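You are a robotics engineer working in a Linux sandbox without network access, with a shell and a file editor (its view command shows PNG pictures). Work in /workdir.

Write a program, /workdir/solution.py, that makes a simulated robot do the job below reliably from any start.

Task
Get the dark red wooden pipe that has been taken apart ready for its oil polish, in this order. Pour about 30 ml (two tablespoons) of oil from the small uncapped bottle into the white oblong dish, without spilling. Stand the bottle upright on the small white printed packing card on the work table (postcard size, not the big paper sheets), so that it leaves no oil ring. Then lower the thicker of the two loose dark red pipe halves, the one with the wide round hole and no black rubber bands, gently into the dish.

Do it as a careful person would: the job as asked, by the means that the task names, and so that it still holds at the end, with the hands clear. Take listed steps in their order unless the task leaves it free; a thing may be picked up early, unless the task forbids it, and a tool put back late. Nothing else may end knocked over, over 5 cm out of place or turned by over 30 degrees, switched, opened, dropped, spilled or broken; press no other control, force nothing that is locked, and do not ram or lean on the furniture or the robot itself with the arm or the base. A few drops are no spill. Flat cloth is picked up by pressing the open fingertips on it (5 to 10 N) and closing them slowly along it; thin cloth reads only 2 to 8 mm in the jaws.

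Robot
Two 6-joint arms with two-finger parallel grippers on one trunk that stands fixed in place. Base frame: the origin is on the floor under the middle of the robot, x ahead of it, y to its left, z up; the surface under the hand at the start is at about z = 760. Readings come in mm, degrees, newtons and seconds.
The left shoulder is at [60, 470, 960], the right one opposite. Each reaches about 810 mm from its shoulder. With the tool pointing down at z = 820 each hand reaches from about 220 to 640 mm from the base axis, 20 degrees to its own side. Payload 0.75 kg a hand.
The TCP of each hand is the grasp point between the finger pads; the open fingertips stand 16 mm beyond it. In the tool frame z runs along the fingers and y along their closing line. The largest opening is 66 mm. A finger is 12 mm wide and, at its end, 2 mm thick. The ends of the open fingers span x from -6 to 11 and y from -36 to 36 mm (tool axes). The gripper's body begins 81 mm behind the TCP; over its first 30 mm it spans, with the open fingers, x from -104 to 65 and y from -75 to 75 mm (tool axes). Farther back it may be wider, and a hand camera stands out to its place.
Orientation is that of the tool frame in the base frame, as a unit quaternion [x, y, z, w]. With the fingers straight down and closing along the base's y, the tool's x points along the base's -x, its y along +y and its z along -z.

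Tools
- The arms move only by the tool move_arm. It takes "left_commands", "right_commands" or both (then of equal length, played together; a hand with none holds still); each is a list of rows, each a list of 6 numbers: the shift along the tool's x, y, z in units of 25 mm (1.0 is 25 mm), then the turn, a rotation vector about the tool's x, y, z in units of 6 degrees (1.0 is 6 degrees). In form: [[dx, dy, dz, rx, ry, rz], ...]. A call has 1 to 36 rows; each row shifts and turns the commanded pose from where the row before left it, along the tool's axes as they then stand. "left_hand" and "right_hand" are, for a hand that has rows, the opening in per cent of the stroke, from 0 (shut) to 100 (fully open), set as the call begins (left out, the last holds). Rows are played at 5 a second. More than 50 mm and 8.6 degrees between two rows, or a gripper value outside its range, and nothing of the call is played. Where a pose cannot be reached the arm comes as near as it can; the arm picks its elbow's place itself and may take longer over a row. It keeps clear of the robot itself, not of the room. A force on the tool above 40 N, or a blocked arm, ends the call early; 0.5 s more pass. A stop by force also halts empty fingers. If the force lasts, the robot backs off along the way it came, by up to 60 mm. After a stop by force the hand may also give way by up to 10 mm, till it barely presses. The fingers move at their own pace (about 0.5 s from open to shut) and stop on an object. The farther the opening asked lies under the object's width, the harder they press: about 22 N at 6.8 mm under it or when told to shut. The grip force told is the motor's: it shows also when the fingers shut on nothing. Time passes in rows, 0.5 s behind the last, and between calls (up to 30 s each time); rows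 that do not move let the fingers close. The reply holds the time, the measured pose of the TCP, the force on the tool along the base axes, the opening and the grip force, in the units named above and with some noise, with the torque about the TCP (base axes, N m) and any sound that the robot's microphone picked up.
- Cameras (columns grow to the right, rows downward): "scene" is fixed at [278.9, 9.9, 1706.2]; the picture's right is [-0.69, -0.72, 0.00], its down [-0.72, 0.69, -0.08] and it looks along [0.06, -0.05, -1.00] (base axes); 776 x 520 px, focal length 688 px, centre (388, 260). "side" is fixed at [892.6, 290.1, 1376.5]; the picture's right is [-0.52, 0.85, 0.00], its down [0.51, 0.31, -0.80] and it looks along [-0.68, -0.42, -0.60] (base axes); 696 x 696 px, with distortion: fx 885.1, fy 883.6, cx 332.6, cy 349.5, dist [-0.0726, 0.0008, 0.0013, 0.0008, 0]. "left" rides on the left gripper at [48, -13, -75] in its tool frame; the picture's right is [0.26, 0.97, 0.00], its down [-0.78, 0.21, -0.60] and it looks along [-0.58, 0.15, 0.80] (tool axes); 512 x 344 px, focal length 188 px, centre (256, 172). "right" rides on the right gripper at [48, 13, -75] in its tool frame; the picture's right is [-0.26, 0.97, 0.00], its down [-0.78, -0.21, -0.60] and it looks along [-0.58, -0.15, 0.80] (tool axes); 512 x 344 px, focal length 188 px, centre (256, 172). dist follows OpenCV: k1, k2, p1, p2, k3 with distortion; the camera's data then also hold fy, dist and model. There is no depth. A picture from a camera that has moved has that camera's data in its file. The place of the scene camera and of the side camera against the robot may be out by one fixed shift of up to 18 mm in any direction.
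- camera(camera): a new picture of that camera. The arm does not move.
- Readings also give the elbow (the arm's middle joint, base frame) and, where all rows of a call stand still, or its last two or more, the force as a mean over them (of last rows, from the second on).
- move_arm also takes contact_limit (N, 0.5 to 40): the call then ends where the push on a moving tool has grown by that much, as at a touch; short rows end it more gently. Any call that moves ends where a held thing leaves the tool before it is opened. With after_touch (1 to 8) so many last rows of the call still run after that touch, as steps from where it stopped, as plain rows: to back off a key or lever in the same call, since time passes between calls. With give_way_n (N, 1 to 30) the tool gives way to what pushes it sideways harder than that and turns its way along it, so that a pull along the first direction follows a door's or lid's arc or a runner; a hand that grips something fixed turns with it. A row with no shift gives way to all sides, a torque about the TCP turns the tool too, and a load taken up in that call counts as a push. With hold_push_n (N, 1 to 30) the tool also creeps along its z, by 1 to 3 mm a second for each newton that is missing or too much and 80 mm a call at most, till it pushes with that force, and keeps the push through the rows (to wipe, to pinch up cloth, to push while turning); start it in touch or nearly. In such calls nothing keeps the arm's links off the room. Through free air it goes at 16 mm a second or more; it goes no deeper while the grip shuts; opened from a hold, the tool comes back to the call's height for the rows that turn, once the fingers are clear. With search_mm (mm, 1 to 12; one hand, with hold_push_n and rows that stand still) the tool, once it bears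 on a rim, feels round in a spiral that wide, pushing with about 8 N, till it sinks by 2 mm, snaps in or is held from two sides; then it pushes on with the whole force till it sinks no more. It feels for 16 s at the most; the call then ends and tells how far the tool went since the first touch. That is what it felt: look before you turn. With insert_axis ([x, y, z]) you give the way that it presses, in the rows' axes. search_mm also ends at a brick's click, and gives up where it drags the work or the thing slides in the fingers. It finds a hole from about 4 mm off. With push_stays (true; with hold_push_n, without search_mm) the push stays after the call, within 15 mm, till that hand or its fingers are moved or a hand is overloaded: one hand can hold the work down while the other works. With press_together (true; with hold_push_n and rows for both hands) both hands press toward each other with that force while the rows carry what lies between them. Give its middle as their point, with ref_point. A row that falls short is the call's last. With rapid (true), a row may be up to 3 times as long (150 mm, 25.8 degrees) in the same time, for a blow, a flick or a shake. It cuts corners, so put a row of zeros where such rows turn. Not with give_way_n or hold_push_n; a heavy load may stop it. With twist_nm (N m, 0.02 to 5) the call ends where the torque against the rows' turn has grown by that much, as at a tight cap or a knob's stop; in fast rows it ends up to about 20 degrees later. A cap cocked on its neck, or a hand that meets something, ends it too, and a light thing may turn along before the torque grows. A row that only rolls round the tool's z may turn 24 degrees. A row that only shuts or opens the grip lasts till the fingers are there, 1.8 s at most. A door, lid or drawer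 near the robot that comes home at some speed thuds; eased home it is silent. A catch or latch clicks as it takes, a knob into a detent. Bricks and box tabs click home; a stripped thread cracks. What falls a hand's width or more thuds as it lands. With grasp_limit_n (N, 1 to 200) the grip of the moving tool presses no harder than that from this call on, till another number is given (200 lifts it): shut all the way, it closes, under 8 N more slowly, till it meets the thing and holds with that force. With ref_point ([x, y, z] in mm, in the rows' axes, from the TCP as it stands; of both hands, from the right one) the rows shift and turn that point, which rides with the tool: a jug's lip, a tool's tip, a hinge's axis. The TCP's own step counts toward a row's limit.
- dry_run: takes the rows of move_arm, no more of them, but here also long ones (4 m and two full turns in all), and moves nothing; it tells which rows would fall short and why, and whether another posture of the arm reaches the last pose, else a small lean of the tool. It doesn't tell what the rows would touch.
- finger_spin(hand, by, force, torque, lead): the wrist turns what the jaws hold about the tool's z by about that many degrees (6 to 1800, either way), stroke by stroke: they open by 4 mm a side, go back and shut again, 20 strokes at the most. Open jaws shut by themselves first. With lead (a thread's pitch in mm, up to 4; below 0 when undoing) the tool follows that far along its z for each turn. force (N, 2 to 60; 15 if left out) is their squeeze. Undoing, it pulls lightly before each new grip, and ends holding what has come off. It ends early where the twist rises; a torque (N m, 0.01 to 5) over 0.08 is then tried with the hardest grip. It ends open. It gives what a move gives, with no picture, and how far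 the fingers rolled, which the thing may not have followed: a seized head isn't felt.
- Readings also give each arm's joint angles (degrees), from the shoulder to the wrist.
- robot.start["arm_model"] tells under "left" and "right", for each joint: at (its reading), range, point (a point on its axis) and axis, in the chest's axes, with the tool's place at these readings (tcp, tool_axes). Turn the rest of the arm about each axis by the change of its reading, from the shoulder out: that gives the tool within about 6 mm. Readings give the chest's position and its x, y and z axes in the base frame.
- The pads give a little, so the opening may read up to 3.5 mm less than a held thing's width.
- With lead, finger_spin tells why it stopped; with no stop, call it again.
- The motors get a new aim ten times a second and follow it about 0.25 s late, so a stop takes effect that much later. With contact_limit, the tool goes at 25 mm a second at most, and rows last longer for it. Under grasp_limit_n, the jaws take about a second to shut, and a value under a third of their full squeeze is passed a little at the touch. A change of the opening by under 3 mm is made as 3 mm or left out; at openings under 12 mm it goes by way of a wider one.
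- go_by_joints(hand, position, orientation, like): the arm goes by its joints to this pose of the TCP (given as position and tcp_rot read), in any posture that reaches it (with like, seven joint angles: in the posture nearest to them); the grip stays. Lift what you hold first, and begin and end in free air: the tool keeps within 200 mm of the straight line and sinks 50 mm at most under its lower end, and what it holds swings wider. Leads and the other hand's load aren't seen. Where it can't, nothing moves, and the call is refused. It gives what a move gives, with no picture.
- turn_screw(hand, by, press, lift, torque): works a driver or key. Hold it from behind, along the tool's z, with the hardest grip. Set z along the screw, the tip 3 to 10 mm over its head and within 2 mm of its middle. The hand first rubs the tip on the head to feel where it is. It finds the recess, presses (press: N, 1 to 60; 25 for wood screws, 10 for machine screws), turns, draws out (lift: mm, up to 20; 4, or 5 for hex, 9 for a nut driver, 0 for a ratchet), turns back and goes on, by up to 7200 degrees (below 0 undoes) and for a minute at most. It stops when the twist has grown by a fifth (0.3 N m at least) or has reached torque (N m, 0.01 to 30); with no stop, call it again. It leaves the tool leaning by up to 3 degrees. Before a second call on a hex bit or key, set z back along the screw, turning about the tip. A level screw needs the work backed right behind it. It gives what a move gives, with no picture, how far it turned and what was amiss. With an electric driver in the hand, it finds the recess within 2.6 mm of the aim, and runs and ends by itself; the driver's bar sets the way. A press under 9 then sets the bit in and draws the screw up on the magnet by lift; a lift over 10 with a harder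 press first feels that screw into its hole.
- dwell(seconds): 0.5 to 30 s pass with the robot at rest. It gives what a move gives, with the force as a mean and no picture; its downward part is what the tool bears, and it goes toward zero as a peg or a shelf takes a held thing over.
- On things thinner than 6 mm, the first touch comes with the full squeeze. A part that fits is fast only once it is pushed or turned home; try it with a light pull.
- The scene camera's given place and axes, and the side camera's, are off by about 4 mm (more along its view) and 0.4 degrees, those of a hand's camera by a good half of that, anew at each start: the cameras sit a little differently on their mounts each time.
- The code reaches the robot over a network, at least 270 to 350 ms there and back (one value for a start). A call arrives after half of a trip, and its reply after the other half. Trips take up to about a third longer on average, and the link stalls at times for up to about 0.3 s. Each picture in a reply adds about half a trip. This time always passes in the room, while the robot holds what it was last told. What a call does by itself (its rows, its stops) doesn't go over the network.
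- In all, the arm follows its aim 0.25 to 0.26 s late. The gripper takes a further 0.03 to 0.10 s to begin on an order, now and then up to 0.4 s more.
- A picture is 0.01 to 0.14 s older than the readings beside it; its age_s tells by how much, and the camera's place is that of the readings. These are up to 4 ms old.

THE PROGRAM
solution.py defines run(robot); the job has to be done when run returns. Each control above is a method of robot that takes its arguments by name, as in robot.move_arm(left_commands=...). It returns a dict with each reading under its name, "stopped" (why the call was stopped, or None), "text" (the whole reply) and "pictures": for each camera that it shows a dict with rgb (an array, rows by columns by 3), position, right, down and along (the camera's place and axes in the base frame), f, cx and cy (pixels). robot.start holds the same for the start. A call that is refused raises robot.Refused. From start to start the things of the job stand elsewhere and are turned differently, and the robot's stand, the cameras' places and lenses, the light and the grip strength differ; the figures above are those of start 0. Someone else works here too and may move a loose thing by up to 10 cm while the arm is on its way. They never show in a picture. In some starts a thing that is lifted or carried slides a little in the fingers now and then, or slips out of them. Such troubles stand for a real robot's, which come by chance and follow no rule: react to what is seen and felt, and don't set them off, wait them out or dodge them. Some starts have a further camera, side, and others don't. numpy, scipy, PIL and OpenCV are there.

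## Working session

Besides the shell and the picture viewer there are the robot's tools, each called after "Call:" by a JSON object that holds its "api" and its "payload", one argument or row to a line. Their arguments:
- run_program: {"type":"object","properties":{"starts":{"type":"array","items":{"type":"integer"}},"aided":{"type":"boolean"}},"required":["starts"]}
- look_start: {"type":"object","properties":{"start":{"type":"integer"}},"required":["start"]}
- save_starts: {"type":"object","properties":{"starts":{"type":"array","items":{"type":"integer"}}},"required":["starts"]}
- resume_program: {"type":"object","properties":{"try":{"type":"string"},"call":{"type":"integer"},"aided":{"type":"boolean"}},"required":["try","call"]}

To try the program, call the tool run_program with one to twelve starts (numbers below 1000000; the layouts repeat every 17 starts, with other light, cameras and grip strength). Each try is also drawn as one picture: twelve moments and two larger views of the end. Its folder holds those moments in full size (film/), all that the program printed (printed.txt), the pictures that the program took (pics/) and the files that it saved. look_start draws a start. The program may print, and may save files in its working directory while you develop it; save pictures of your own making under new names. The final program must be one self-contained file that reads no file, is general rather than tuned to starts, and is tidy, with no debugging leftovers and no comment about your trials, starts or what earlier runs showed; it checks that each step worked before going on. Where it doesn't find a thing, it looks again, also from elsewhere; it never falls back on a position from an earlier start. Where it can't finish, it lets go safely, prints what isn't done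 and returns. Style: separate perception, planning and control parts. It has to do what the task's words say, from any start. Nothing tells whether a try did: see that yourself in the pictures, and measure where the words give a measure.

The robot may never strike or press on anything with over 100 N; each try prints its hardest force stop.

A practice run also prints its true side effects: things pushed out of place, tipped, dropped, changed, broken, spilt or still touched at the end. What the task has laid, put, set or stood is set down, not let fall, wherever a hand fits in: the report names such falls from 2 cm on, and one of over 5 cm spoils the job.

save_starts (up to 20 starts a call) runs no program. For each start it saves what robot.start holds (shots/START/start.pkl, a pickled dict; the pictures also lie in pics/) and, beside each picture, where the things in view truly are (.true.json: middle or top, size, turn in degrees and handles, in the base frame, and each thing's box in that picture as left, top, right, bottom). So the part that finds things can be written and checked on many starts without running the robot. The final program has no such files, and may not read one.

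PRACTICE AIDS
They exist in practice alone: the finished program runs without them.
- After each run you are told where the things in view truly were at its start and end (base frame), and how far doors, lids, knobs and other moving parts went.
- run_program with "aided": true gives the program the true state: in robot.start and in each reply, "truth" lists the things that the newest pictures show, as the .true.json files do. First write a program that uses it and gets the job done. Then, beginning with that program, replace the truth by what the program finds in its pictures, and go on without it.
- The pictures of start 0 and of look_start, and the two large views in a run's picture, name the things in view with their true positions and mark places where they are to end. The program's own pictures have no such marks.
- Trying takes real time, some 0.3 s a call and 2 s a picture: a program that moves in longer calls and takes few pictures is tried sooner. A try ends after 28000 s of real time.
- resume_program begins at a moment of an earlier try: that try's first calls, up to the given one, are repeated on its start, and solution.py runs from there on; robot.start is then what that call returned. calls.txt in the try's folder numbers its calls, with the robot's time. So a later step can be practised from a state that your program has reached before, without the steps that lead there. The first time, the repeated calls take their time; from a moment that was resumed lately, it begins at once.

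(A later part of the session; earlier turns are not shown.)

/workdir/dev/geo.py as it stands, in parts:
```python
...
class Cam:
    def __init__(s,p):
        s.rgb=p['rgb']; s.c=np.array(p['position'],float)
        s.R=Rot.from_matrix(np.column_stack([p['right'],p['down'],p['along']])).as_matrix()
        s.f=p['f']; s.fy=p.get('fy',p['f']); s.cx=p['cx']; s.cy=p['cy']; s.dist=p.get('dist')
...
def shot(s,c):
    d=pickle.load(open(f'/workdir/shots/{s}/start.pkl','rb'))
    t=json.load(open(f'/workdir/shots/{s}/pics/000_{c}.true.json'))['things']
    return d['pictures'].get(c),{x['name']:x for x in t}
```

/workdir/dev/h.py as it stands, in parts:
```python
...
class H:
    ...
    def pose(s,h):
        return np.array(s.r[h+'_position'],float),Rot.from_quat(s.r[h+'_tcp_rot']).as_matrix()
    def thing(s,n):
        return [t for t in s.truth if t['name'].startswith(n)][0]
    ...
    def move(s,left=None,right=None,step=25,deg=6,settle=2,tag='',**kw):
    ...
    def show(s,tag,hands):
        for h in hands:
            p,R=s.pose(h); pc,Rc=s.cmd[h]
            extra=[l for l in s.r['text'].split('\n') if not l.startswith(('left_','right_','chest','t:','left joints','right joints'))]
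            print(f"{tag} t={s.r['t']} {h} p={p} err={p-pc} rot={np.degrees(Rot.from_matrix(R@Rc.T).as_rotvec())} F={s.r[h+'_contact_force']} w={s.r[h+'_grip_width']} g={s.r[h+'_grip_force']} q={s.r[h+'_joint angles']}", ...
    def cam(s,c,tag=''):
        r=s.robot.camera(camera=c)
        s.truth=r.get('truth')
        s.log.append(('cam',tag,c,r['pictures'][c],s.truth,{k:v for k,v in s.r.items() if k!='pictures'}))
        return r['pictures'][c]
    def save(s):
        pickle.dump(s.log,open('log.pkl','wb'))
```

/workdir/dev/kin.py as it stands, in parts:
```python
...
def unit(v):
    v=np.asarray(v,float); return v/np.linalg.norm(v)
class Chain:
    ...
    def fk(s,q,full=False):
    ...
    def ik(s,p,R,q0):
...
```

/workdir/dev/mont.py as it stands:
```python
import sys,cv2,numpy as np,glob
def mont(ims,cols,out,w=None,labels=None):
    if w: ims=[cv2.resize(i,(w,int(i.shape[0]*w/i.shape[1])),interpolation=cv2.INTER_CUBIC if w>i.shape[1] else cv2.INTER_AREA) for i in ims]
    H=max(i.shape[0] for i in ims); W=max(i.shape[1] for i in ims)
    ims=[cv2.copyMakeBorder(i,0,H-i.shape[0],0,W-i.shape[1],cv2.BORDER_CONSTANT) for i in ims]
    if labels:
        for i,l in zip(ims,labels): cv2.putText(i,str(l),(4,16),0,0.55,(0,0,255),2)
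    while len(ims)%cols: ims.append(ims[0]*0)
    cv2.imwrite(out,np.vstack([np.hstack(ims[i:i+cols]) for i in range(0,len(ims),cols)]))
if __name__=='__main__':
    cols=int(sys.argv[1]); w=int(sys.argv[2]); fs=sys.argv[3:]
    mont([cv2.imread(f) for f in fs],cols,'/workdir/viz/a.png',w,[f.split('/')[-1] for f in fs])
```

View /workdir/viz/a.png

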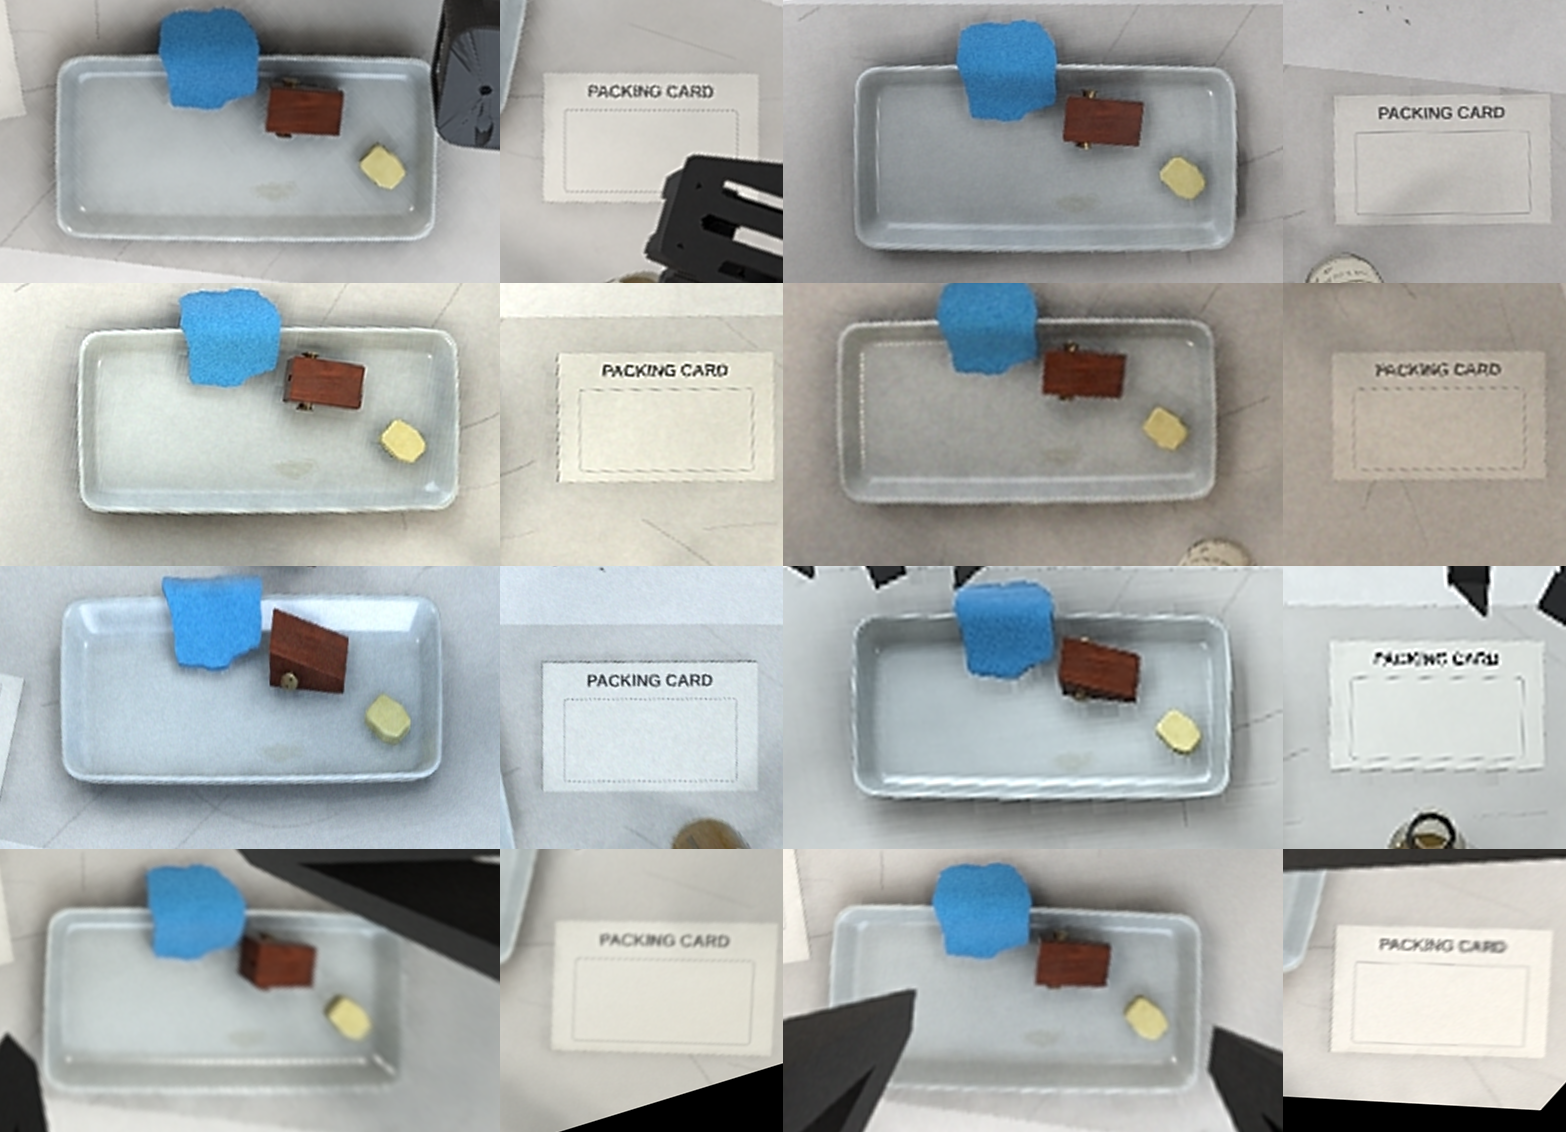

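```bash
cd /workdir; cat > dev/per.py <<'EOF'
import numpy as np, cv2, copy
from scipy.spatial.transform import Rotation as Rot
from scipy import ndimage as ndi
TABLE=760.
def rz(a):
    c,s=np.cos(a),np.sin(a); return np.array([[c,-s,0],[s,c,0],[0,0,1.]])
class View:
    def __init__(s,p):
        s.rgb=p['rgb'].astype(np.float32); s.c=np.array(p['position'],float)
        s.R=Rot.from_matrix(np.column_stack([p['right'],p['down'],p['along']])).as_matrix()
        s.f=np.array([p['f'],p.get('fy',p['f'])]); s.mid=np.array([p['cx'],p['cy']])-.5; s.dist=p.get('dist')
        s.grey=s.rgb.mean(2)
        s.log=np.log(s.grey+12)
        r,g,b=np.moveaxis(s.rgb,2,0)
        s.red=np.log((r+12)/(g+12))
    def moved(s,x):
        v=copy.copy(s); v.c=s.c+x[:3]; v.R=Rot.from_rotvec(x[3:6]).as_matrix()@s.R; return v
    def proj(s,P):
        X=(np.asarray(P,float)-s.c)@s.R
        z=np.maximum(X[...,2],1.)
        x=X[...,0]/z; y=X[...,1]/z
        if s.dist is not None:
            k1,k2,p1,p2,k3=s.dist; r2=np.minimum(x*x+y*y,3); g=1+k1*r2+k2*r2**2+k3*r2**3
            x,y=x*g+2*p1*x*y+p2*(r2+2*x*x),y*g+p1*(r2+2*y*y)+2*p2*x*y
        return np.stack([x,y],-1)*s.f+s.mid
    def sample(s,img,uv,fill=np.nan):
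        sh=uv.shape[:-1]; m=np.clip(uv,-1e4,1e4).reshape(sh[0],-1,2).astype(np.float32)
        return cv2.remap(img,m,None,cv2.INTER_LINEAR,borderMode=cv2.BORDER_CONSTANT,borderValue=(fill,)*3).reshape(sh+img.shape[2:])
    def plan(s,img,xy,yaw,z,size,res):
        u,v=np.meshgrid(*[(np.arange(int(n/res))-(int(n/res)-1)/2)*res for n in size])
        P=np.stack([u,v,u*0],-1)@rz(yaw).T+[xy[0],xy[1],z]
        return s.sample(img,s.proj(P)),P
def outline(hx,hy,r,z,step=5,bulge=0):
    P=[];N=[]
    for k in range(4):
        a,b=(hx,hy) if k%2==0 else (hy,hx); Q=rz(k*np.pi/2)
        n=int(2*(b-r)/step)
        for t in (np.arange(n)+.5)/n*2-1:
            P.append(Q@[a+bulge*(1-t*t),t*(b-r),z]); N.append(Q[:,0])
        m=int(r*np.pi/2/step)
        for t in (np.arange(m)+.5)/max(m,1)*np.pi/2:
            d=np.array([np.cos(t),np.sin(t),0]); P.append(Q@(np.array([a-r,b-r,z])+r*d)); N.append(Q@d)
    N=np.array(N)
    return np.array(P),N
def rect_score(resp,hx,hy,trim,res,ax):
    pass
def find_rect(view,kind,centre,size,yaws,res=1.5):
    best=[]
    for yaw in yaws:
        z=TABLE+(17 if kind=='dish' else 1)
        I,P=view.plan(view.log,centre,yaw,z,(size,size),res)
        I=ndi.gaussian_filter(I,0.8)
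        def band(M,w,h,dx,dy):
            B=cv2.blur(M,(max(1,int(w/res)),max(1,int(h/res))),borderType=cv2.BORDER_CONSTANT)
            return cv2.warpAffine(B,np.array([[1,0,-dx/res],[0,1,-dy/res]]),B.shape[::-1])
        def clip(M,c): return np.clip(np.nan_to_num(M)/c,-1,1).astype(np.float32)
        if kind=='dish':
            k=2
            rx=clip(np.minimum(I-np.roll(I,k,1),I-np.roll(I,-k,1))+0.5*(2*I-np.roll(I,k,1)-np.roll(I,-k,1))*0,0.03); ry=clip(np.minimum(I-np.roll(I,k,0),I-np.roll(I,-k,0)),0.03)
            rx=cv2.dilate(np.maximum(rx,0),np.ones((1,3),np.uint8)); ry=cv2.dilate(np.maximum(ry,0),np.ones((3,1),np.uint8))
            S=[band(rx,1,80,sx*110,0) for sx in(-1,1)]+[band(ry,95,1,sx*48,sy*53) for sx in(-1,1) for sy in(-1,1)]
            S=np.mean(np.sqrt(np.maximum(S,0)+.02),0)
        else:
            gx=clip(np.roll(I,-1,1)-np.roll(I,1,1),0.02); gy=clip(np.roll(I,-1,0)-np.roll(I,1,0),0.02)
            S=[-sx*band(gx,3,70,sx*63.5,0) for sx in(-1,1)]+[-sy*band(gy,120,3,0,sy*38) for sy in(-1,1)]
            dark=np.maximum(clip(np.minimum(np.roll(I,5,0),np.roll(I,-5,0))-I,0.15),0)
            text=np.maximum(*[np.min([band(dark,24,5,dx,sy*27) for dx in(-25,0,25)],0) for sy in(-1,1)])
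            S=np.mean(S,0)+text
        i=np.unravel_index(np.argmax(S),S.shape)
        best.append((S[i],*P[i][:2],yaw))
    best.sort(reverse=True)
    return best
def edges(view,img,P,N,kind,reach,T=None,width=1.2):
    """P points, N outward normals. returns pixel target, pixel normal, weight"""
    if T is None: T=np.cross([0,0,1.],N)
    uv=view.proj(P); t=view.proj(P+T)-uv; sc=np.linalg.norm(t,axis=1); t/=sc[:,None]+1e-9
    n=np.stack([t[:,1],-t[:,0]],1); o=((view.proj(P+N)-uv)*n).sum(1); n*=np.sign(o)[:,None]
    s=np.arange(-reach-5,reach+5.01,.5)
    G=uv[:,None,None]+s[None,:,None,None]*n[:,None,None]+np.array([-1.5,-.5,.5,1.5])[None,None,:,None]*t[:,None,None]
    prof=view.sample(img,G).mean(2)
    ok=np.isfinite(prof).all(1); prof=np.nan_to_num(prof)
    if kind=='step': resp=-ndi.gaussian_filter1d(prof,1.8,order=1,axis=1)*4
    else:
        g=ndi.gaussian_filter1d(prof,1.2,axis=1)*(1 if kind=='ridge' else -1)
        k=np.clip(np.round(np.abs(o)*width*2*2),3,9).astype(int)[:,None]; idx=np.arange(len(s))[None]
        a=g-np.take_along_axis(g,np.clip(idx-k,0,len(s)-1),1); b=g-np.take_along_axis(g,np.clip(idx+k,0,len(s)-1),1)
        resp=np.minimum(a,b)*.7+.15*(a+b)*(np.minimum(a,b)>0)
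    peak=(resp>=np.roll(resp,1,1))&(resp>=np.roll(resp,-1,1))&(np.abs(s)<=reach)
    val=np.where(peak,np.minimum(resp,0.06)*(1-.4*(s/reach)**2),-1)
    j=np.clip(val.argmax(1),1,len(s)-2); i=np.arange(len(P))
    a,b,c=resp[i,j-1],resp[i,j],resp[i,j+1]
    d=s[j]+.5*np.clip(.5*(a-c)/np.minimum(a-2*b+c,-1e-9),-1,1)
    w=np.clip((val[i,j]-.004)/.02,0,1)*ok
    return uv+d[:,None]*n,n,w
def solve(fun,x0,w,sig,scale,iters=6):
    x=x0.copy()
    for it in range(iters):
        r=fun(x); J=np.stack([(fun(x+np.eye(len(x))[k]*sig[k]*1e-3)-r)/1e-3 for k in range(len(x))],1)
        W=w/(1+(r/scale)**2)**2/ .7**2
        Hm=J.T@(J*W[:,None])+np.eye(len(x))
        x=x-sig*np.linalg.solve(Hm,J.T@(W*r)+x/sig)
    return x,np.linalg.inv(Hm)*np.outer(sig,sig),fun(x)
DISH=outline(109.3,52,13,17,bulge=1.2)
CARD=outline(63.5,38,0,1.3)
def place(P,pose): return P@rz(pose[2]).T+[pose[0],pose[1],TABLE]
EOF
cat > dev/t1.py <<'EOF'
import sys; sys.path.insert(0,'/workdir/dev')
from per import *; from geo import shot
import time
for s in range(17):
    p,t=shot(s,'scene'); v=View(p); t0=time.time()
    out=''
    for k,n in(('dish','oblong dish'),('card','packing card')):
        b=find_rect(v,k,(420,0),750,np.radians(np.arange(0,180,3)))
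        d=t[n]; o=[x for x in b if np.hypot(x[1]-b[0][1],x[2]-b[0][2])>40]
        out+=f" {k} {b[0][0]:.2f} ({o[0][0] if o else 0:.2f}) err {b[0][1]-d['centre'][0]:.0f} {b[0][2]-d['centre'][1]:.0f} {(np.degrees(b[0][3])-d['yaw']+90)%180-90:.0f}"
    print(s,out,round(time.time()-t0,1))
EOF
python3 dev/t1.py
```

```text
0  dish 0.89 (0.62) err 5 -2 -1 card 1.79 (1.33) err 4 -5 0 9.0
1  dish 0.84 (0.66) err 4 -6 0 card 1.94 (1.31) err 5 -7 1 8.4
2  dish 0.87 (0.59) err -8 -6 0 card 1.85 (1.31) err -9 -11 0 8.6
3  dish 0.88 (0.65) err 3 -11 0 card 1.92 (0.82) err 5 -15 0 8.5
4  dish 0.86 (0.69) err 4 -2 0 card 1.23 (1.16) err -20 72 -90 8.6
5  dish 0.90 (0.58) err -7 2 0 card 1.89 (1.15) err -7 5 0 8.6
6  dish 0.89 (0.58) err 6 4 0 card 1.90 (1.16) err 6 2 0 8.5
7  dish 0.94 (0.68) err 9 5 0 card 1.80 (1.14) err 9 4 2 9.0
8  dish 0.94 (0.65) err -11 5 0 card 1.92 (1.28) err -12 3 0 8.8
9  dish 0.87 (0.59) err 1 8 0 card 1.74 (1.42) err 1 5 0 9.7
10  dish 0.92 (0.61) err 2 3 1 card 1.94 (1.21) err -1 1 0 8.6
11  dish 0.84 (0.57) err -2 -6 1 card 1.77 (1.26) err -2 -7 -1 8.4
12  dish 0.85 (0.68) err 3 -4 0 card 1.93 (1.18) err 1 -7 0 9.2
13  dish 0.88 (0.54) err -7 -0 0 card 1.88 (1.35) err -9 -3 0 9.6
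14  dish 0.83 (0.56) err -2 2 1 card 1.26 (1.22) err -14 81 74 10.8
15  dish 0.82 (0.62) err -2 -3 0 card 1.92 (1.18) err -1 -7 2 10.0
16  dish 0.75 (0.58) err 15 -3 -3 card 1.24 (1.12) err -96 184 -33 10.0
```

```bash
cd /workdir; cat > dev/t2.py <<'EOF'
import sys; sys.path.insert(0,'/workdir/dev')
from per import *; import pickle
from mont import mont
np.set_printoptions(precision=1,suppress=True,linewidth=170)
def truepose(pic,truth,x0=None,draw=False):
    v=View(pic); feats=[]
    poses={}
    for k,n,M,kind in(('dish','oblong dish',DISH,'ridge'),('card','packing card',CARD,'step')):
        d=truth[n]; pose=np.array([*d['centre'][:2],np.radians(d['yaw'])])
        feats.append((k,pose,place(M[0],pose),M[1]@rz(pose[2]).T,kind))
    sig=np.array([20,20,12,.06,.06,.06])
    x=np.zeros(6) if x0 is None else x0
    if x0 is None:
        U=[];PP=[]
        for k,pose,P,N,kind in feats:
            b=find_rect(v,k,pose[:2],330,pose[2]+np.radians(np.arange(-8,9,2)))
            b=[q for q in b if np.hypot(q[1]-pose[0],q[2]-pose[1])<60]
            if not b or b[0][0]<(.55 if k=='dish' else 1.2): continue
            M=DISH if k=='dish' else CARD
            u=v.proj(place(M[0],b[0][1:])); ok=(u>0).all(1)&(u[:,0]<512)&(u[:,1]<344)
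            U.append(u[ok]); PP.append(P[ok])
        if not U: return None
        U=np.vstack(U);PP=np.vstack(PP)
        x,_,_=solve(lambda x:(v.moved(x).proj(PP)-U).ravel(),x,np.full(U.size,.02),sig,50)
    for reach in(8,6,4,3,2):
        vm=v.moved(x)
        E=[edges(vm,v.log,P,N,kind,reach) for k,pose,P,N,kind in feats]
        U,n,w=[np.concatenate(a) for a in zip(*E)]; P=np.vstack([f[2] for f in feats])
        w=w*(np.nan_to_num(v.sample(cv2.erode(v.grey,np.ones((7,7))),U[:,None])[:,0])>70)
        x,C,r=solve(lambda x:((v.moved(x).proj(P)-U)*n).sum(1),x,w,sig,reach*.4)
    good=(w>.3)&(np.abs(r)<1)
    im=None
    if draw:
        im=cv2.resize(pic['rgb'][:,:,::-1],None,fx=1.5,fy=1.5)
        for u,g in zip(v.moved(x).proj(P),good): cv2.circle(im,tuple(((u+.5)*1.5).astype(int)),1,(0,160,0) if g else (0,0,255),-1)
    return x,np.sqrt(np.diag(C)),good.sum(),np.std(r[good]),im,v
if __name__=='__main__':
  res={}
  for run in sys.argv[1:]:
    L=pickle.load(open(f'/workdir/runs/{run}/log.pkl','rb')); cs=[l for l in L if l[0]=='cam']
    truth={t['name']:t for t in cs[0][4]}; ims=[]; print(run)
    for l in cs:
        o=truepose(l[3],truth,draw=True)
        if o is None: continue
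        x,sd,n,rms,im,v=o
        if l[2]=='scene': q=None; dt=x[:3]
        else:
            q=l[5][l[2]+'_joint angles']; p=np.array(l[5][l[2]+'_position']); dt=x[:3]+Rot.from_rotvec(x[3:]).apply(p-v.c)-(p-v.c)
            ims.append(im)
            if n>70: res.setdefault(run,[]).append((l[2],q,x,sd,v.c,v.R,l[5]))
        if n>70: print(l[2],'dtcp',dt,'rot',np.degrees(x[3:]),'sd',sd[:3].max().round(1),np.degrees(sd[3:]).max().round(1),n,round(rms,2),q and np.round(q).astype(int))
    mont(ims[:3]+ims[-9:-6],2,f'/workdir/viz/a.png')
  pickle.dump(res,open('/workdir/dev/poses.pkl','wb'))
EOF
python3 dev/t2.py 004_start5 004_start15 004_start0
```

```text
004_start5
scene dtcp [-2.4  3.2 -8.4] rot [-0.5 -0.7 -0.1] sd 5.3 0.4 164 0.21 None
right dtcp [ 0.8 -3.  -0.1] rot [-2.8 -1.   0.4] sd 1.6 0.4 152 0.17 [54 38  0 51  0 91 54]
right dtcp [ 1.7 -3.1  0. ] rot [-2.9 -0.9  0.4] sd 1.6 0.3 157 0.15 [54 38  0 51  0 91  4]
right dtcp [-1.5 -6.7 -1.8] rot [-2.7 -1.2 -0.2] sd 1.6 0.4 143 0.22 [ 54  61   0  15   0 105   4]
right dtcp [ 2.  -3.7 -0.3] rot [-2.8 -0.4  0.8] sd 2.3 0.5 145 0.24 [51 13  0 87  0 61  1]
right dtcp [-0.3 -0.2 -5.5] rot [-2.9 -1.   0.6] sd 1.0 0.2 147 0.19 [ 56  12   0 102 -12  23  76]
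left dtcp [-31.5  11.6 -11.5] rot [-0.6 -5.1 -0.3] sd 1.6 0.4 79 0.37 [52 33  0 60  0 87 52]
left dtcp [-1.2  3.3 -1.2] rot [0.9 3.1 1.1] sd 2.2 0.5 91 0.19 [48 25  0 76  0 80 -2]
left dtcp [ 0.5  4.2 -0. ] rot [1.1 3.5 1.3] sd 1.9 0.6 105 0.17 [48 36  0 66  0 78 -2]
left dtcp [-1.8  3.6 -6.1] rot [0.6 2.7 1. ] sd 3.1 0.7 100 0.17 [46  8  0 94  2 59 -5]
left dtcp [ -0.2 -17.6  -8.1] rot [3.2 1.5 2.2] sd 3.6 1.1 77 0.33 [52 34  0 70 -8 68 45]
004_start15
scene dtcp [ -0.7   4.6 -21.5] rot [-0.1 -0.6 -0.2] sd 5.4 0.4 177 0.26 None
right dtcp [-5.7  5.7  0.7] rot [ 2.5 -0.3  3.2] sd 1.8 0.4 152 0.26 [ 57  51   0  26   0 102  57]
right dtcp [-5.7  5.9  0.3] rot [ 2.3 -0.2  3.2] sd 1.7 0.4 163 0.27 [ 57  52   0  26   0 102   8]
right dtcp [-3.8  7.8  1.3] rot [ 2.3 -0.1  3.3] sd 1.7 0.4 155 0.26 [ 57  58   0  15   0 107   8]
right dtcp [-25.6  -0.5  -4.5] rot [ 2.5 -5.2  3.8] sd 4.2 0.6 122 0.45 [54 10  0 86 -2 66  5]
right dtcp [-7.4  6.8  3.3] rot [ 0.3 -1.9  1.5] sd 2.4 0.5 148 0.31 [ 61   8   0 101 -16  28  81]
right dtcp [-32.   -0.8  -4.6] rot [ 0.3 -5.4  2.7] sd 1.5 0.3 88 0.28 [ 60  15   0 104 -61   5 146]
right dtcp [-4.6 12.2  5.4] rot [ 2.5 -0.4  3.6] sd 3.0 0.6 131 0.21 [ 63  55   0  17 -18 112   0]
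right dtcp [-25.1   4.8  -7.4] rot [ 1.4 -3.7  4.2] sd 2.3 0.4 126 0.46 [ 61  25   0  69 -17  82  34]
left dtcp [-9.5 -4.8 -0.4] rot [-3.6  1.1  1.8] sd 1.5 0.3 152 0.29 [50 24  0 75  0 81 50]
left dtcp [-8.1 -4.7  1.1] rot [-3.2  0.9  2.3] sd 1.9 0.5 130 0.23 [45 18  0 87  0 77 -5]
left dtcp [11.4  6.1 18. ] rot [-7.6  9.3  1.9] sd 5.1 1.3 82 0.4 [46 28  0 80  0 72 -4]
left dtcp [-6.5 -4.7  3.5] rot [-2.9  0.8  2.4] sd 2.6 0.6 139 0.28 [ 42   1   0 104   3  57 -10]
left dtcp [-8.8 -3.8 -0.6] rot [-3.6  1.1  2.1] sd 0.8 0.2 162 0.36 [50 26  0 84 -8 62 43]
left dtcp [-9.3 -4.5 -0.5] rot [-3.7  1.1  1.8] sd 1.4 0.3 139 0.3 [50 26  0 75  0 81 50]
004_start0
scene dtcp [ -8.1  14.3 -17. ] rot [-0.7 -0.5 -0.1] sd 7.7 0.5 191 0.26 None
right dtcp [-0.2 -0.6  0.9] rot [2.3 2.3 2. ] sd 1.8 0.4 148 0.25 [ 50  57   0  14   0 108  49]
right dtcp [1.7 0.7 1.1] rot [2.4 2.6 1.7] sd 1.7 0.4 168 0.22 [ 50  59   0  16   0 107   0]
right dtcp [1.3 1.1 0.9] rot [2.3 2.6 1.6] sd 1.6 0.4 169 0.26 [ 50  58   0  17   0 106   0]
right dtcp [-0.3  3.5  3.4] rot [1.9 1.5 0.4] sd 3.7 0.5 150 0.25 [44 11  0 83  2 67 -7]
right dtcp [-2.   1.8  2.6] rot [1.2 0.5 0.5] sd 5.8 1.0 76 0.23 [50 35  0 56  0 60  0]
right dtcp [ 4.9 -7.   2.8] rot [ 1.7  1.5 -0.5] sd 2.5 0.5 144 0.23 [ 49   8   0 101   2  28  58]
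right dtcp [11.7 -9.6 -0.1] rot [ 0.9  0.6 -2.2] sd 1.6 0.3 91 0.31 [ 49  19   0 104 147  10 -60]
right dtcp [-1.7 -2.5  7.3] rot [ 4.2 -0.8  0.4] sd 3.4 0.7 104 0.3 [ 33  62   0  23  58 109  38]
right dtcp [ 3.6 -3.9  8.7] rot [ 5.   0.3 -0.6] sd 4.1 0.8 129 0.18 [32 35  0 69 50 91 51]
left dtcp [-1.6  6.   2.8] rot [0.5 1.8 1.6] sd 1.5 0.3 172 0.22 [46 42  0 44  0 94 46]
left dtcp [-3.6  6.8  2.6] rot [0.4 1.1 1.9] sd 3.3 0.8 109 0.21 [42 32  0 64  0 85 -8]
left dtcp [-0.7  6.4  3.9] rot [0.8 1.9 2.4] sd 3.6 1.0 85 0.21 [43 44  0 51  0 84 -7]
left dtcp [-3.4  7.5 -1.4] rot [-0.1  1.7  1.7] sd 2.8 0.6 111 0.28 [ 39  15   0  86   5  61 -13]
left dtcp [ 0.9 10.1 -1.6] rot [-0.2  2.9  1.6] sd 1.4 0.4 143 0.28 [ 42  26   0  80   6  45 -11]
left dtcp [-2.   6.3  1.4] rot [0.4 1.8 2.1] sd 0.8 0.2 128 0.24 [46 41  0 58 -6 72 38]
left dtcp [-1.6  6.2  3. ] rot [0.5 1.8 1.6] sd 1.5 0.3 171 0.22 [47 42  0 44  0 94 47]
left dtcp [-8.7 18.3 14.9] rot [1.5 4.6 3.8] sd 1.3 0.2 100 0.41 [56 35  0 86 -2 46  7]
```

```bash
cd /workdir; cat > dev/t3.py <<'EOF'
import sys; sys.path.insert(0,'/workdir/dev')
from per import *; from kin import *; import pickle
from scipy.optimize import least_squares
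np.set_printoptions(precision=1,suppress=True,linewidth=170)
res=pickle.load(open('dev/poses.pkl','rb'))
for run,L in res.items():
    st=pickle.load(open(f"shots/{run.split('start')[1]}/start.pkl",'rb'))
    for hand in('right','left'):
        ch=Chain(st,hand); D=[l for l in L if l[0]==hand]
        def f(z,show=False):
            out=[]
            for _,q,x,sd,c,R,r in D:
                q=np.radians(np.array(q)[[0,1,3,4,5,6]])
                p0,R0=ch.fk(q); p1,R1=ch.fk(q+z[:6])
                dR=R1@R0.T; dc=p1+dR@(c-p0)-c+R0@z[6:9]
                e=np.r_[dc-x[:3],Rot.from_matrix(dR@Rot.from_rotvec(x[3:]).as_matrix().T).as_rotvec()]
                p=np.array(r[hand+'_position'])
                et=e[:3]+np.cross(e[3:],p-c)
                if show: print('   ',et,np.degrees(e[3:]),np.degrees(q).round(0),' fk-read',p0-p)
                out+=list(e/(sd*.7+[.5,.5,.5,.002,.002,.002]))
            return np.r_[out,z[:6]/.05,z[6:]/2]
        s=least_squares(f,np.zeros(9),loss='cauchy',x_scale=[.01]*6+[1]*3)
        print(run,hand,np.degrees(s.x[:6]),s.x[6:]); f(s.x,True)
EOF
python3 dev/t3.py
```

```text
004_start5 right [ 0.5  1.2 -1.6 -2.3  2.2  0. ] [ 0.9 -0.3 -2.4]
    [-0.1 -1.2 -0.3] [-0.   0.1 -0. ] [54. 38. 51. -0. 91. 54.]  fk-read [ 0.1 -0.5  0.2]
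    [-0.5 -1.6 -0.4] [0.  0.1 0. ] [54. 38. 51.  0. 91.  4.]  fk-read [-0.3 -0.1 -0.2]
    [0.6 0.2 0.2] [-0.1  0.4 -0. ] [ 54.  61.  15.   0. 105.   4.]  fk-read [-0.4 -0.3  0.6]
    [-0.2  0.4 -0.2] [-0.  -0.3 -0. ] [51. 13. 87. -0. 61.  1.]  fk-read [-0.1 -0.5 -0.2]
    [0.  0.9 2.5] [0.1 0.  0.3] [ 56.  12. 102. -12.  23.  76.]  fk-read [ 0.2 -0.5  0.1]
004_start5 left [-0.8  1.1 -1.3  1.7  3.   0.1] [-0.7  0.5 -0.3]
    [29.6 -6.1  9.7] [1.7 8.1 1.2] [52. 33. 60.  0. 87. 52.]  fk-read [ 0.3 -0.   0.3]
    [-0.7  0.4  0. ] [ 0.  -0.1  0.1] [48. 25. 76. -0. 80. -2.]  fk-read [-0.3 -0.5  0.3]
    [-2.3  0.5 -2.1] [-0.1 -0.4 -0.1] [48. 36. 66. -0. 78. -2.]  fk-read [-0.4 -0.5 -0. ]
    [ 0.8 -0.6  3.4] [0.1 0.4 0.1] [46.  8. 94.  2. 59. -5.]  fk-read [ 0.1 -0.5  0.7]
    [-0.8 23.9  4.3] [-2.   1.4 -0.5] [52. 34. 70. -8. 68. 45.]  fk-read [ 0.2 -0.1  0.4]
004_start15 right [ 0.4 -1.4  2.4  1.1 -3.  -2.6] [ 1.6 -0.2  1.1]
    [0.5 2.1 0.4] [-0.1  0.  -0. ] [ 57.  51.  26.   0. 102.  57.]  fk-read [0.  0.1 0.2]
    [1.2 0.7 0.6] [ 0. -0.  0.] [ 57.  52.  26.   0. 102.   7.]  fk-read [-0.2  0.3 -0.4]
    [-0.1 -0.1  0.1] [ 0.  -0.2 -0. ] [ 57.  58.  15.   0. 107.   7.]  fk-read [-0.1 -0.2  0.3]
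    [18.9  2.5  3.1] [-0.8  4.2 -1. ] [54. 10. 86. -2. 66.  5.]  fk-read [-0.3  0.3  0.3]
    [-1.6 -5.4 -2.7] [0.9 0.6 1.1] [ 61.   8. 101. -16.  28.  81.]  fk-read [-0.3 -0.1  0.1]
    [15.8  1.8  3.9] [-0.1  5.2  0.8] [ 60.  15. 104. -61.   5. 146.]  fk-read [ 0.6 -0.5  0.3]
    [ 1.9 -5.5 -5.2] [-1.   0.6  0.5] [ 63.  55.  17. -18. 112.  -0.]  fk-read [-0.3  0.2  0.5]
    [18.2 -1.3  5. ] [-0.   4.  -0.5] [ 61.  25.  69. -17.  82.  34.]  fk-read [0.2 0.  0.5]
004_start15 left [ 0.  -1.6  2.4  3.1 -2.8  1.2] [0.3 1.4 1.1]
    [ 0.4 -0.1  0. ] [0.2 0.1 0. ] [50. 24. 75.  0. 81. 50.]  fk-read [-0.3 -0.1 -0. ]
    [ 0.3 -0.5 -2.4] [-0.3 -0.2 -0.2] [45. 18. 87. -0. 77. -5.]  fk-read [-0.1  0.2  0.5]
    [-18.8 -11.3 -16.5] [ 4.3 -8.4  0.6] [46. 28. 80. -0. 72. -4.]  fk-read [-0.1  0.1  0. ]
    [-0.3  1.  -4.4] [-0.8  0.  -0.2] [ 42.   1. 104.   3.  57. -10.]  fk-read [ 0.4 -0.1 -0.3]
    [-0.1  0.2  0.3] [-0.1  0.1 -0. ] [50. 26. 84. -7. 62. 43.]  fk-read [0.1 0.1 0.3]
    [ 0.2 -0.3  0.2] [0.2 0.  0.1] [50. 26. 75. -0. 81. 50.]  fk-read [ 0.2 -0.2 -0.2]
004_start0 right [-1.  -0.1 -0.1  3.4  0.  -1.9] [-1.7 -1.6  0.1]
    [ 1.1 -0.2  0.3] [-0.  0. -0.] [ 50.  57.  14.   0. 108.  49.]  fk-read [-0.2 -0.3 -0.4]
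    [-0.2  0.4 -0. ] [-0.1 -0.2  0.1] [ 50.  59.  16.   0. 107.  -0.]  fk-read [-0.1 -0.1 -0.2]
    [0.2 0.  0.2] [ 0.  -0.1  0.1] [ 50.  58.  17.   0. 106.  -0.]  fk-read [-0.1 -0.1  0.1]
    [ 1.3 -1.2 -1.3] [0.4 0.3 0.1] [44. 11. 83.  2. 67. -7.]  fk-read [-0.1 -0.3 -0.3]
    [ 5.1 -2.1 -0.5] [0.6 1.3 0.1] [50. 35. 56.  0. 60. -0.]  fk-read [-0.  -0.4 -0.5]
    [-0.2  3.1 -1.9] [-0.3 -0.2 -0.2] [ 49.   8. 101.   2.  28.  58.]  fk-read [0.4 0.  0.4]
    [-0.7  1.   0.7] [0.1 0.1 0.1] [ 49.  19. 104. 147.  10. -60.]  fk-read [-0.4 -0.  -0.4]
    [ 6.4 -0.3  1.2] [ 0.   1.6 -0.1] [ 33.  62.  23.  58. 109.  38.]  fk-read [-0.3 -0.3  0.2]
    [ 1.7  4.  -0.4] [-1.1  0.2 -0.1] [32. 35. 69. 50. 91. 51.]  fk-read [-0.1 -0.3 -0.2]
004_start0 left [-0.8 -0.2  0.   1.   1.8  0.9] [ 0.6 -1.2 -0.9]
    [-0.4  0.1 -0.1] [0.  0.  0.1] [46. 42. 44.  0. 94. 46.]  fk-read [ 0.1 -0.1  0.3]
    [ 0.  -0.4  0.2] [-0.1  0.7 -0.1] [42. 32. 64.  0. 85. -8.]  fk-read [-0.2 -0.3  0.1]
    [-2.2  0.5 -1.2] [-0.4  0.  -0.6] [43. 44. 51.  0. 84. -7.]  fk-read [-0.4 -0.   0.3]
    [-0.4 -1.3  2. ] [ 0.1  0.4 -0. ] [ 39.  15.  86.   5.  61. -13.]  fk-read [ 0.1 -0.  -0.1]
    [-3.  -2.9  1.1] [ 0.2 -0.6  0.1] [ 42.  26.  80.   6.  45. -11.]  fk-read [-0.3 -0.5 -0.1]
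    [0.  0.5 0. ] [-0.1  0.  -0. ] [46. 41. 58. -6. 72. 38.]  fk-read [-0.1 -0.5 -0.1]
    [-0.4  0.  -0.3] [ 0.  -0.   0.1] [47. 42. 44.  0. 94. 47.]  fk-read [-0.2 -0.6  0.2]
    [  7.6 -10.9 -13.8] [-0.8 -2.8 -1.6] [56. 35. 86. -2. 46.  7.]  fk-read [ 0.1 -0.3  0.3]
```

```bash
cd /workdir; cat >> dev/h.py <<'EOF'
from scipy.optimize import least_squares
KEEP=[0,1,3,4,5,6]
class H2(H):
    def __init__(s,robot,start=None,off=None):
        super().__init__(robot)
        s.ch={h:Chain(start or robot.start,h) for h in('left','right')}
        s.off={h:np.radians((off or {}).get(h,[0]*6)) for h in s.ch}
        s.q={h:s.ch[h].ik(*s.cmd[h],s.joints(h))[0] for h in s.ch}
        s.f=open('dbg.txt','w')
    def joints(s,h): return np.radians(np.array(s.r[h+'_joint angles'])[KEEP])
    def true(s,h,q=None): return s.ch[h].fk((s.joints(h) if q is None else q)+s.off[h])
    def planar(s,h,fun,q0=None):
        q0=s.q[h] if q0 is None else q0; idx=[0,1,2,4,5]
        def full(x): q=np.zeros(6); q[idx]=x; return q
        lim=s.ch[h].lim[idx]
        o=least_squares(lambda x:fun(*s.true(h,full(x))),np.clip(q0[idx],lim[:,0]+.01,lim[:,1]-.01),bounds=lim.T)
        if o.cost>.1: print('IK miss',o.cost)
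        return full(o.x)
    def at(s,h,p,pitch,q0=None):
        return s.planar(h,lambda P,R:np.r_[P-p,200*(np.arctan2(-R[2,2],-R[2,0])-np.radians(pitch)),200*R[2,1]],q0)
    def jrows(s,h,qs,step,deg):
        way=[]; q=s.q[h]
        for q1 in qs:
            (p0,R0),(p1,R1)=s.ch[h].fk(q),s.ch[h].fk(q1)
            n=max(1,int(np.ceil(1.1*max(np.linalg.norm(p1-p0)/step,np.degrees(Rot.from_matrix(R0.T@R1).magnitude())/deg,np.degrees(np.abs(q1-q).max())/deg))))
            way+=[s.ch[h].fk(q+(q1-q)*(i+1)/n) for i in range(n)]; q=q1
        s.q[h]=q
        return way
    def go(s,left=None,right=None,step=25,deg=6,**kw):
        w={h:s.jrows(h,qs,step,deg) for h,qs in(('left',left),('right',right)) if qs is not None}
        return s.move(**w,step=49,deg=8.5,**kw)
    def show(s,tag,hands):
        for h in hands:
            p,R=s.true(h); pc,Rc=s.true(h,s.q[h])
            extra=[l for l in s.r['text'].split('\n') if not l.startswith(('left_','right_','chest','t:','left joints','right joints'))]
            print(f"{tag} t={s.r['t']} {h[0]} p={p} err={p-pc} dq={np.degrees(s.joints(h)-s.q[h])} F={s.r[h+'_contact_force']} w={s.r[h+'_grip_width']} g={s.r[h+'_grip_force']} q={np.degrees(s.q[h]).round(0)}",extra or '',file=s.f,flush=True)
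OFF={0:{'right':[-1,-.1,-.1,3.4,0,-1.9],'left':[-.8,-.2,0,1,1.8,.9]},5:{'right':[.5,1.2,-1.6,-2.3,2.2,0],'left':[-.8,1.1,-1.3,1.7,3,.1]},15:{'right':[.4,-1.4,2.4,1.1,-3,-2.6],'left':[0,-1.6,2.4,3.1,-2.8,1.2]}}
EOF
cat > solution.py <<'EOF'
import sys; sys.path.insert(0,'/workdir/dev')
from h import *
def run(robot):
    h=H2(robot,off=OFF[0])
    try:
        b=np.array(h.thing('bottle')['centre'])
        d=unit([b[0]-60,b[1]+470,0]); g=np.array([b[0],b[1],760+58])+3*d
        q1=h.at('right',g-110*d+[0,0,150],25,np.radians([45,10,130,0,-30,0])); q2=h.at('right',g-90*d+[0,0,10],25,q1)
        h.go(left=[h.at('left',[330,300,1000],60,np.radians([30,0,100,0,40,0]))],right=[h.at('right',[300,-250,1050],90,np.radians([45,10,90,0,90,0])),q1,q2],tag='pre')
        h.cam('right','pre')
        h.go(right=[h.at('right',g-45*d,25)],step=10,tag='pre2'); h.cam('right','pre2')
        h.go(right=[h.at('right',g,25)],step=8,tag='in'); h.cam('right','in')
        h.go(right=[h.q['right']],right_hand=0,settle=5,tag='shut'); h.cam('right','shut')
        print(h.thing('bottle'), h.true('right')[0])
        h.go(right=[h.at('right',g+[0,0,60],25)],step=8,tag='lift'); h.cam('right','lift')
        print(h.thing('bottle'), h.true('right')[0])
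        p=g+[0,0,60]; e=unit([p[0]-60,p[1]-470,0])
        h.go(left=[h.at('left',p-110*e+[0,0,20],25)],tag='look'); h.cam('left','look'); h.cam('side','look')
    finally: h.save()
EOF
```

```text
(no output)
```

Call:
{"api": "run_program", "payload": {
  "starts": [0],
  "aided": true
}}

```text
start 0: the program ran to its end; ended at 29 s after 14 calls; force stops 0; side effects: oil bottle is still touched; picture: runs/005_start0/film.png
truly, at the start (base frame, mm): bottle of mineral oil middle [369.0, -146.0, 821.0], turned -111.0 degrees; oblong dish middle [494.0, 74.0, 768.0], turned 97.0 degrees; packing card middle [477.0, -131.0, 761.0], turned -72.0 degrees; padauk pipe bowl middle [360.0, 40.0, 777.0], turned -90.0 degrees; lid middle [540.0, -300.0, 767.0], turned -90.0 degrees; blue polishing cloth middle [445.0, 46.0, 772.0], its own corners [[476.0, 28.0, 767.0], [462.0, 75.0, 770.0], [417.0, 62.0, 764.0], [427.0, 15.0, 767.0]], 95% lying open; padauk pipe stem middle [468.0, 106.0, 775.0], turned -90.0 degrees; pat of beeswax middle [497.0, 157.0, 768.0], turned 59.0 degrees; paper towel middle [715.0, -15.0, 760.0], its own corners [[575.0, 235.0, 761.0], [575.0, -265.0, 762.0], [855.0, -265.0, 763.0], [855.0, 235.0, 760.0]], 100% lying open; lid middle [735.0, -325.0, 780.0], turned -78.0 degrees; tin of paste wax middle [735.0, -325.0, 770.0], turned -78.0 degrees
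truly, at the end (base frame, mm): bottle of mineral oil middle [369.0, -149.0, 868.0], turned -111.0 degrees; oblong dish middle [494.0, 74.0, 768.0], turned 97.0 degrees; packing card middle [477.0, -131.0, 761.0], turned -72.0 degrees; padauk pipe bowl middle [360.0, 40.0, 777.0], turned -90.0 degrees; blue polishing cloth middle [445.0, 46.0, 772.0], its own corners [[476.0, 28.0, 767.0], [462.0, 75.0, 770.0], [417.0, 62.0, 764.0], [427.0, 15.0, 767.0]], 95% lying open; padauk pipe stem middle [468.0, 106.0, 775.0], turned -90.0 degrees; lid middle [540.0, -300.0, 767.0], turned -90.0 degrees; pat of beeswax middle [497.0, 157.0, 768.0], turned 59.0 degrees; paper towel middle [715.0, -15.0, 760.0], its own corners [[575.0, 235.0, 761.0], [575.0, -265.0, 762.0], [855.0, -265.0, 763.0], [855.0, 235.0, 760.0]], 100% lying open; rubber ring middle [759.0, -64.0, 762.0]; lid middle [735.0, -325.0, 780.0], turned -78.0 degrees; tin of paste wax middle [735.0, -325.0, 770.0], turned -78.0 degrees; rubber ring middle [680.0, 170.0, 785.0]; rubber ring middle [782.0, -79.0, 762.0]; bloodwood pipe stem middle [679.0, 187.0, 794.0], turned -27.0 degrees; bloodwood pipe bowl middle [679.0, 187.0, 778.0], turned -27.0 degrees
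IK miss 68.28580117184869
{'name': 'bottle of mineral oil', 'centre': [369.0, -146.0, 821.0], 'size': [46.0, 46.0, 123.0], 'yaw': -111.0, 'tilt': 0, 'foot_top_z': [760.0, 883.0]} [ 371.5 -142.8  824. ]
{'name': 'bottle of mineral oil', 'centre': [369.0, -148.0, 867.0], 'size': [46.0, 46.0, 123.0], 'yaw': -111.0, 'tilt': 1, 'foot_top_z': [805.0, 929.0]} [ 370.9 -144.   869.4]
```

```bash
cd /workdir/runs/005_start0; cat dbg.txt; cd pics; python3 /workdir/dev/mont.py 3 512 $(ls *.png | grep -v ^000 | grep -v side)
```

```text
pre t=10.8 l p=[329.6 298.9 995.5] err=[-0.4 -1.1 -4.5] dq=[-0.1  0.7  0.2  0.6 -0.2  0.1] F=[7.7, -6.1, 1.1] w=66.1 g=0.0 q=[ 33. -24. 131.   0.  42.  -3.] 
pre t=10.8 r p=[ 310.1 -207.8  832.2] err=[1.2 1.1 4.2] dq=[ 0.3 -0.9 -0.1  0.6  0.5 -0.4] F=[-3.4, -0.9, 11.1] w=66.1 g=0.0 q=[ 49.  23. 156.   0. -64.   2.] 
pre2 t=13.7 r p=[ 341.  -174.6  824.1] err=[0.9 1.8 6.1] dq=[ 0.  -0.9  0.  -0.1  0.  -0. ] F=[-6.2, -5.2, 6.9] w=66.1 g=0.2 q=[ 49.  27. 146.   0. -58.   1.] 
in t=16.9 r p=[ 371.1 -143.2  823.8] err=[0.  0.6 5.8] dq=[-0.  -0.9  0.3 -0.2  0.  -0. ] F=[-5.2, -7.8, 6.4] w=66.1 g=0.0 q=[ 49.  29. 137.   0. -51.   1.] 
shut t=19.6 r p=[ 371.5 -142.8  824. ] err=[0.4 1.  6. ] dq=[-0.  -0.9  0.2 -0.2  0.1 -0. ] F=[-4.4, -5.0, 4.0] w=42.7 g=21.8 q=[ 49.  29. 137.   0. -51.   1.] 
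lift t=23.2 r p=[ 370.9 -144.   869.4] err=[-0.1 -0.2 -8.6] dq=[ 0.1  1.2 -0.3  0.4  0.3 -0. ] F=[7.6, 9.0, -10.7] w=42.7 g=21.7 q=[ 48.  16. 138.   0. -39.   0.] 
look t=28.2 l p=[323.1 -41.2 900.5] err=[1.8 4.5 2.5] dq=[-0.3 -0.9  0.5  0.2  0.9 -0.4] F=[-5.7, 12.8, 6.4] w=66.1 g=0.1 q=[ 64.  27. 109.   0. -23.  -2.] 
```

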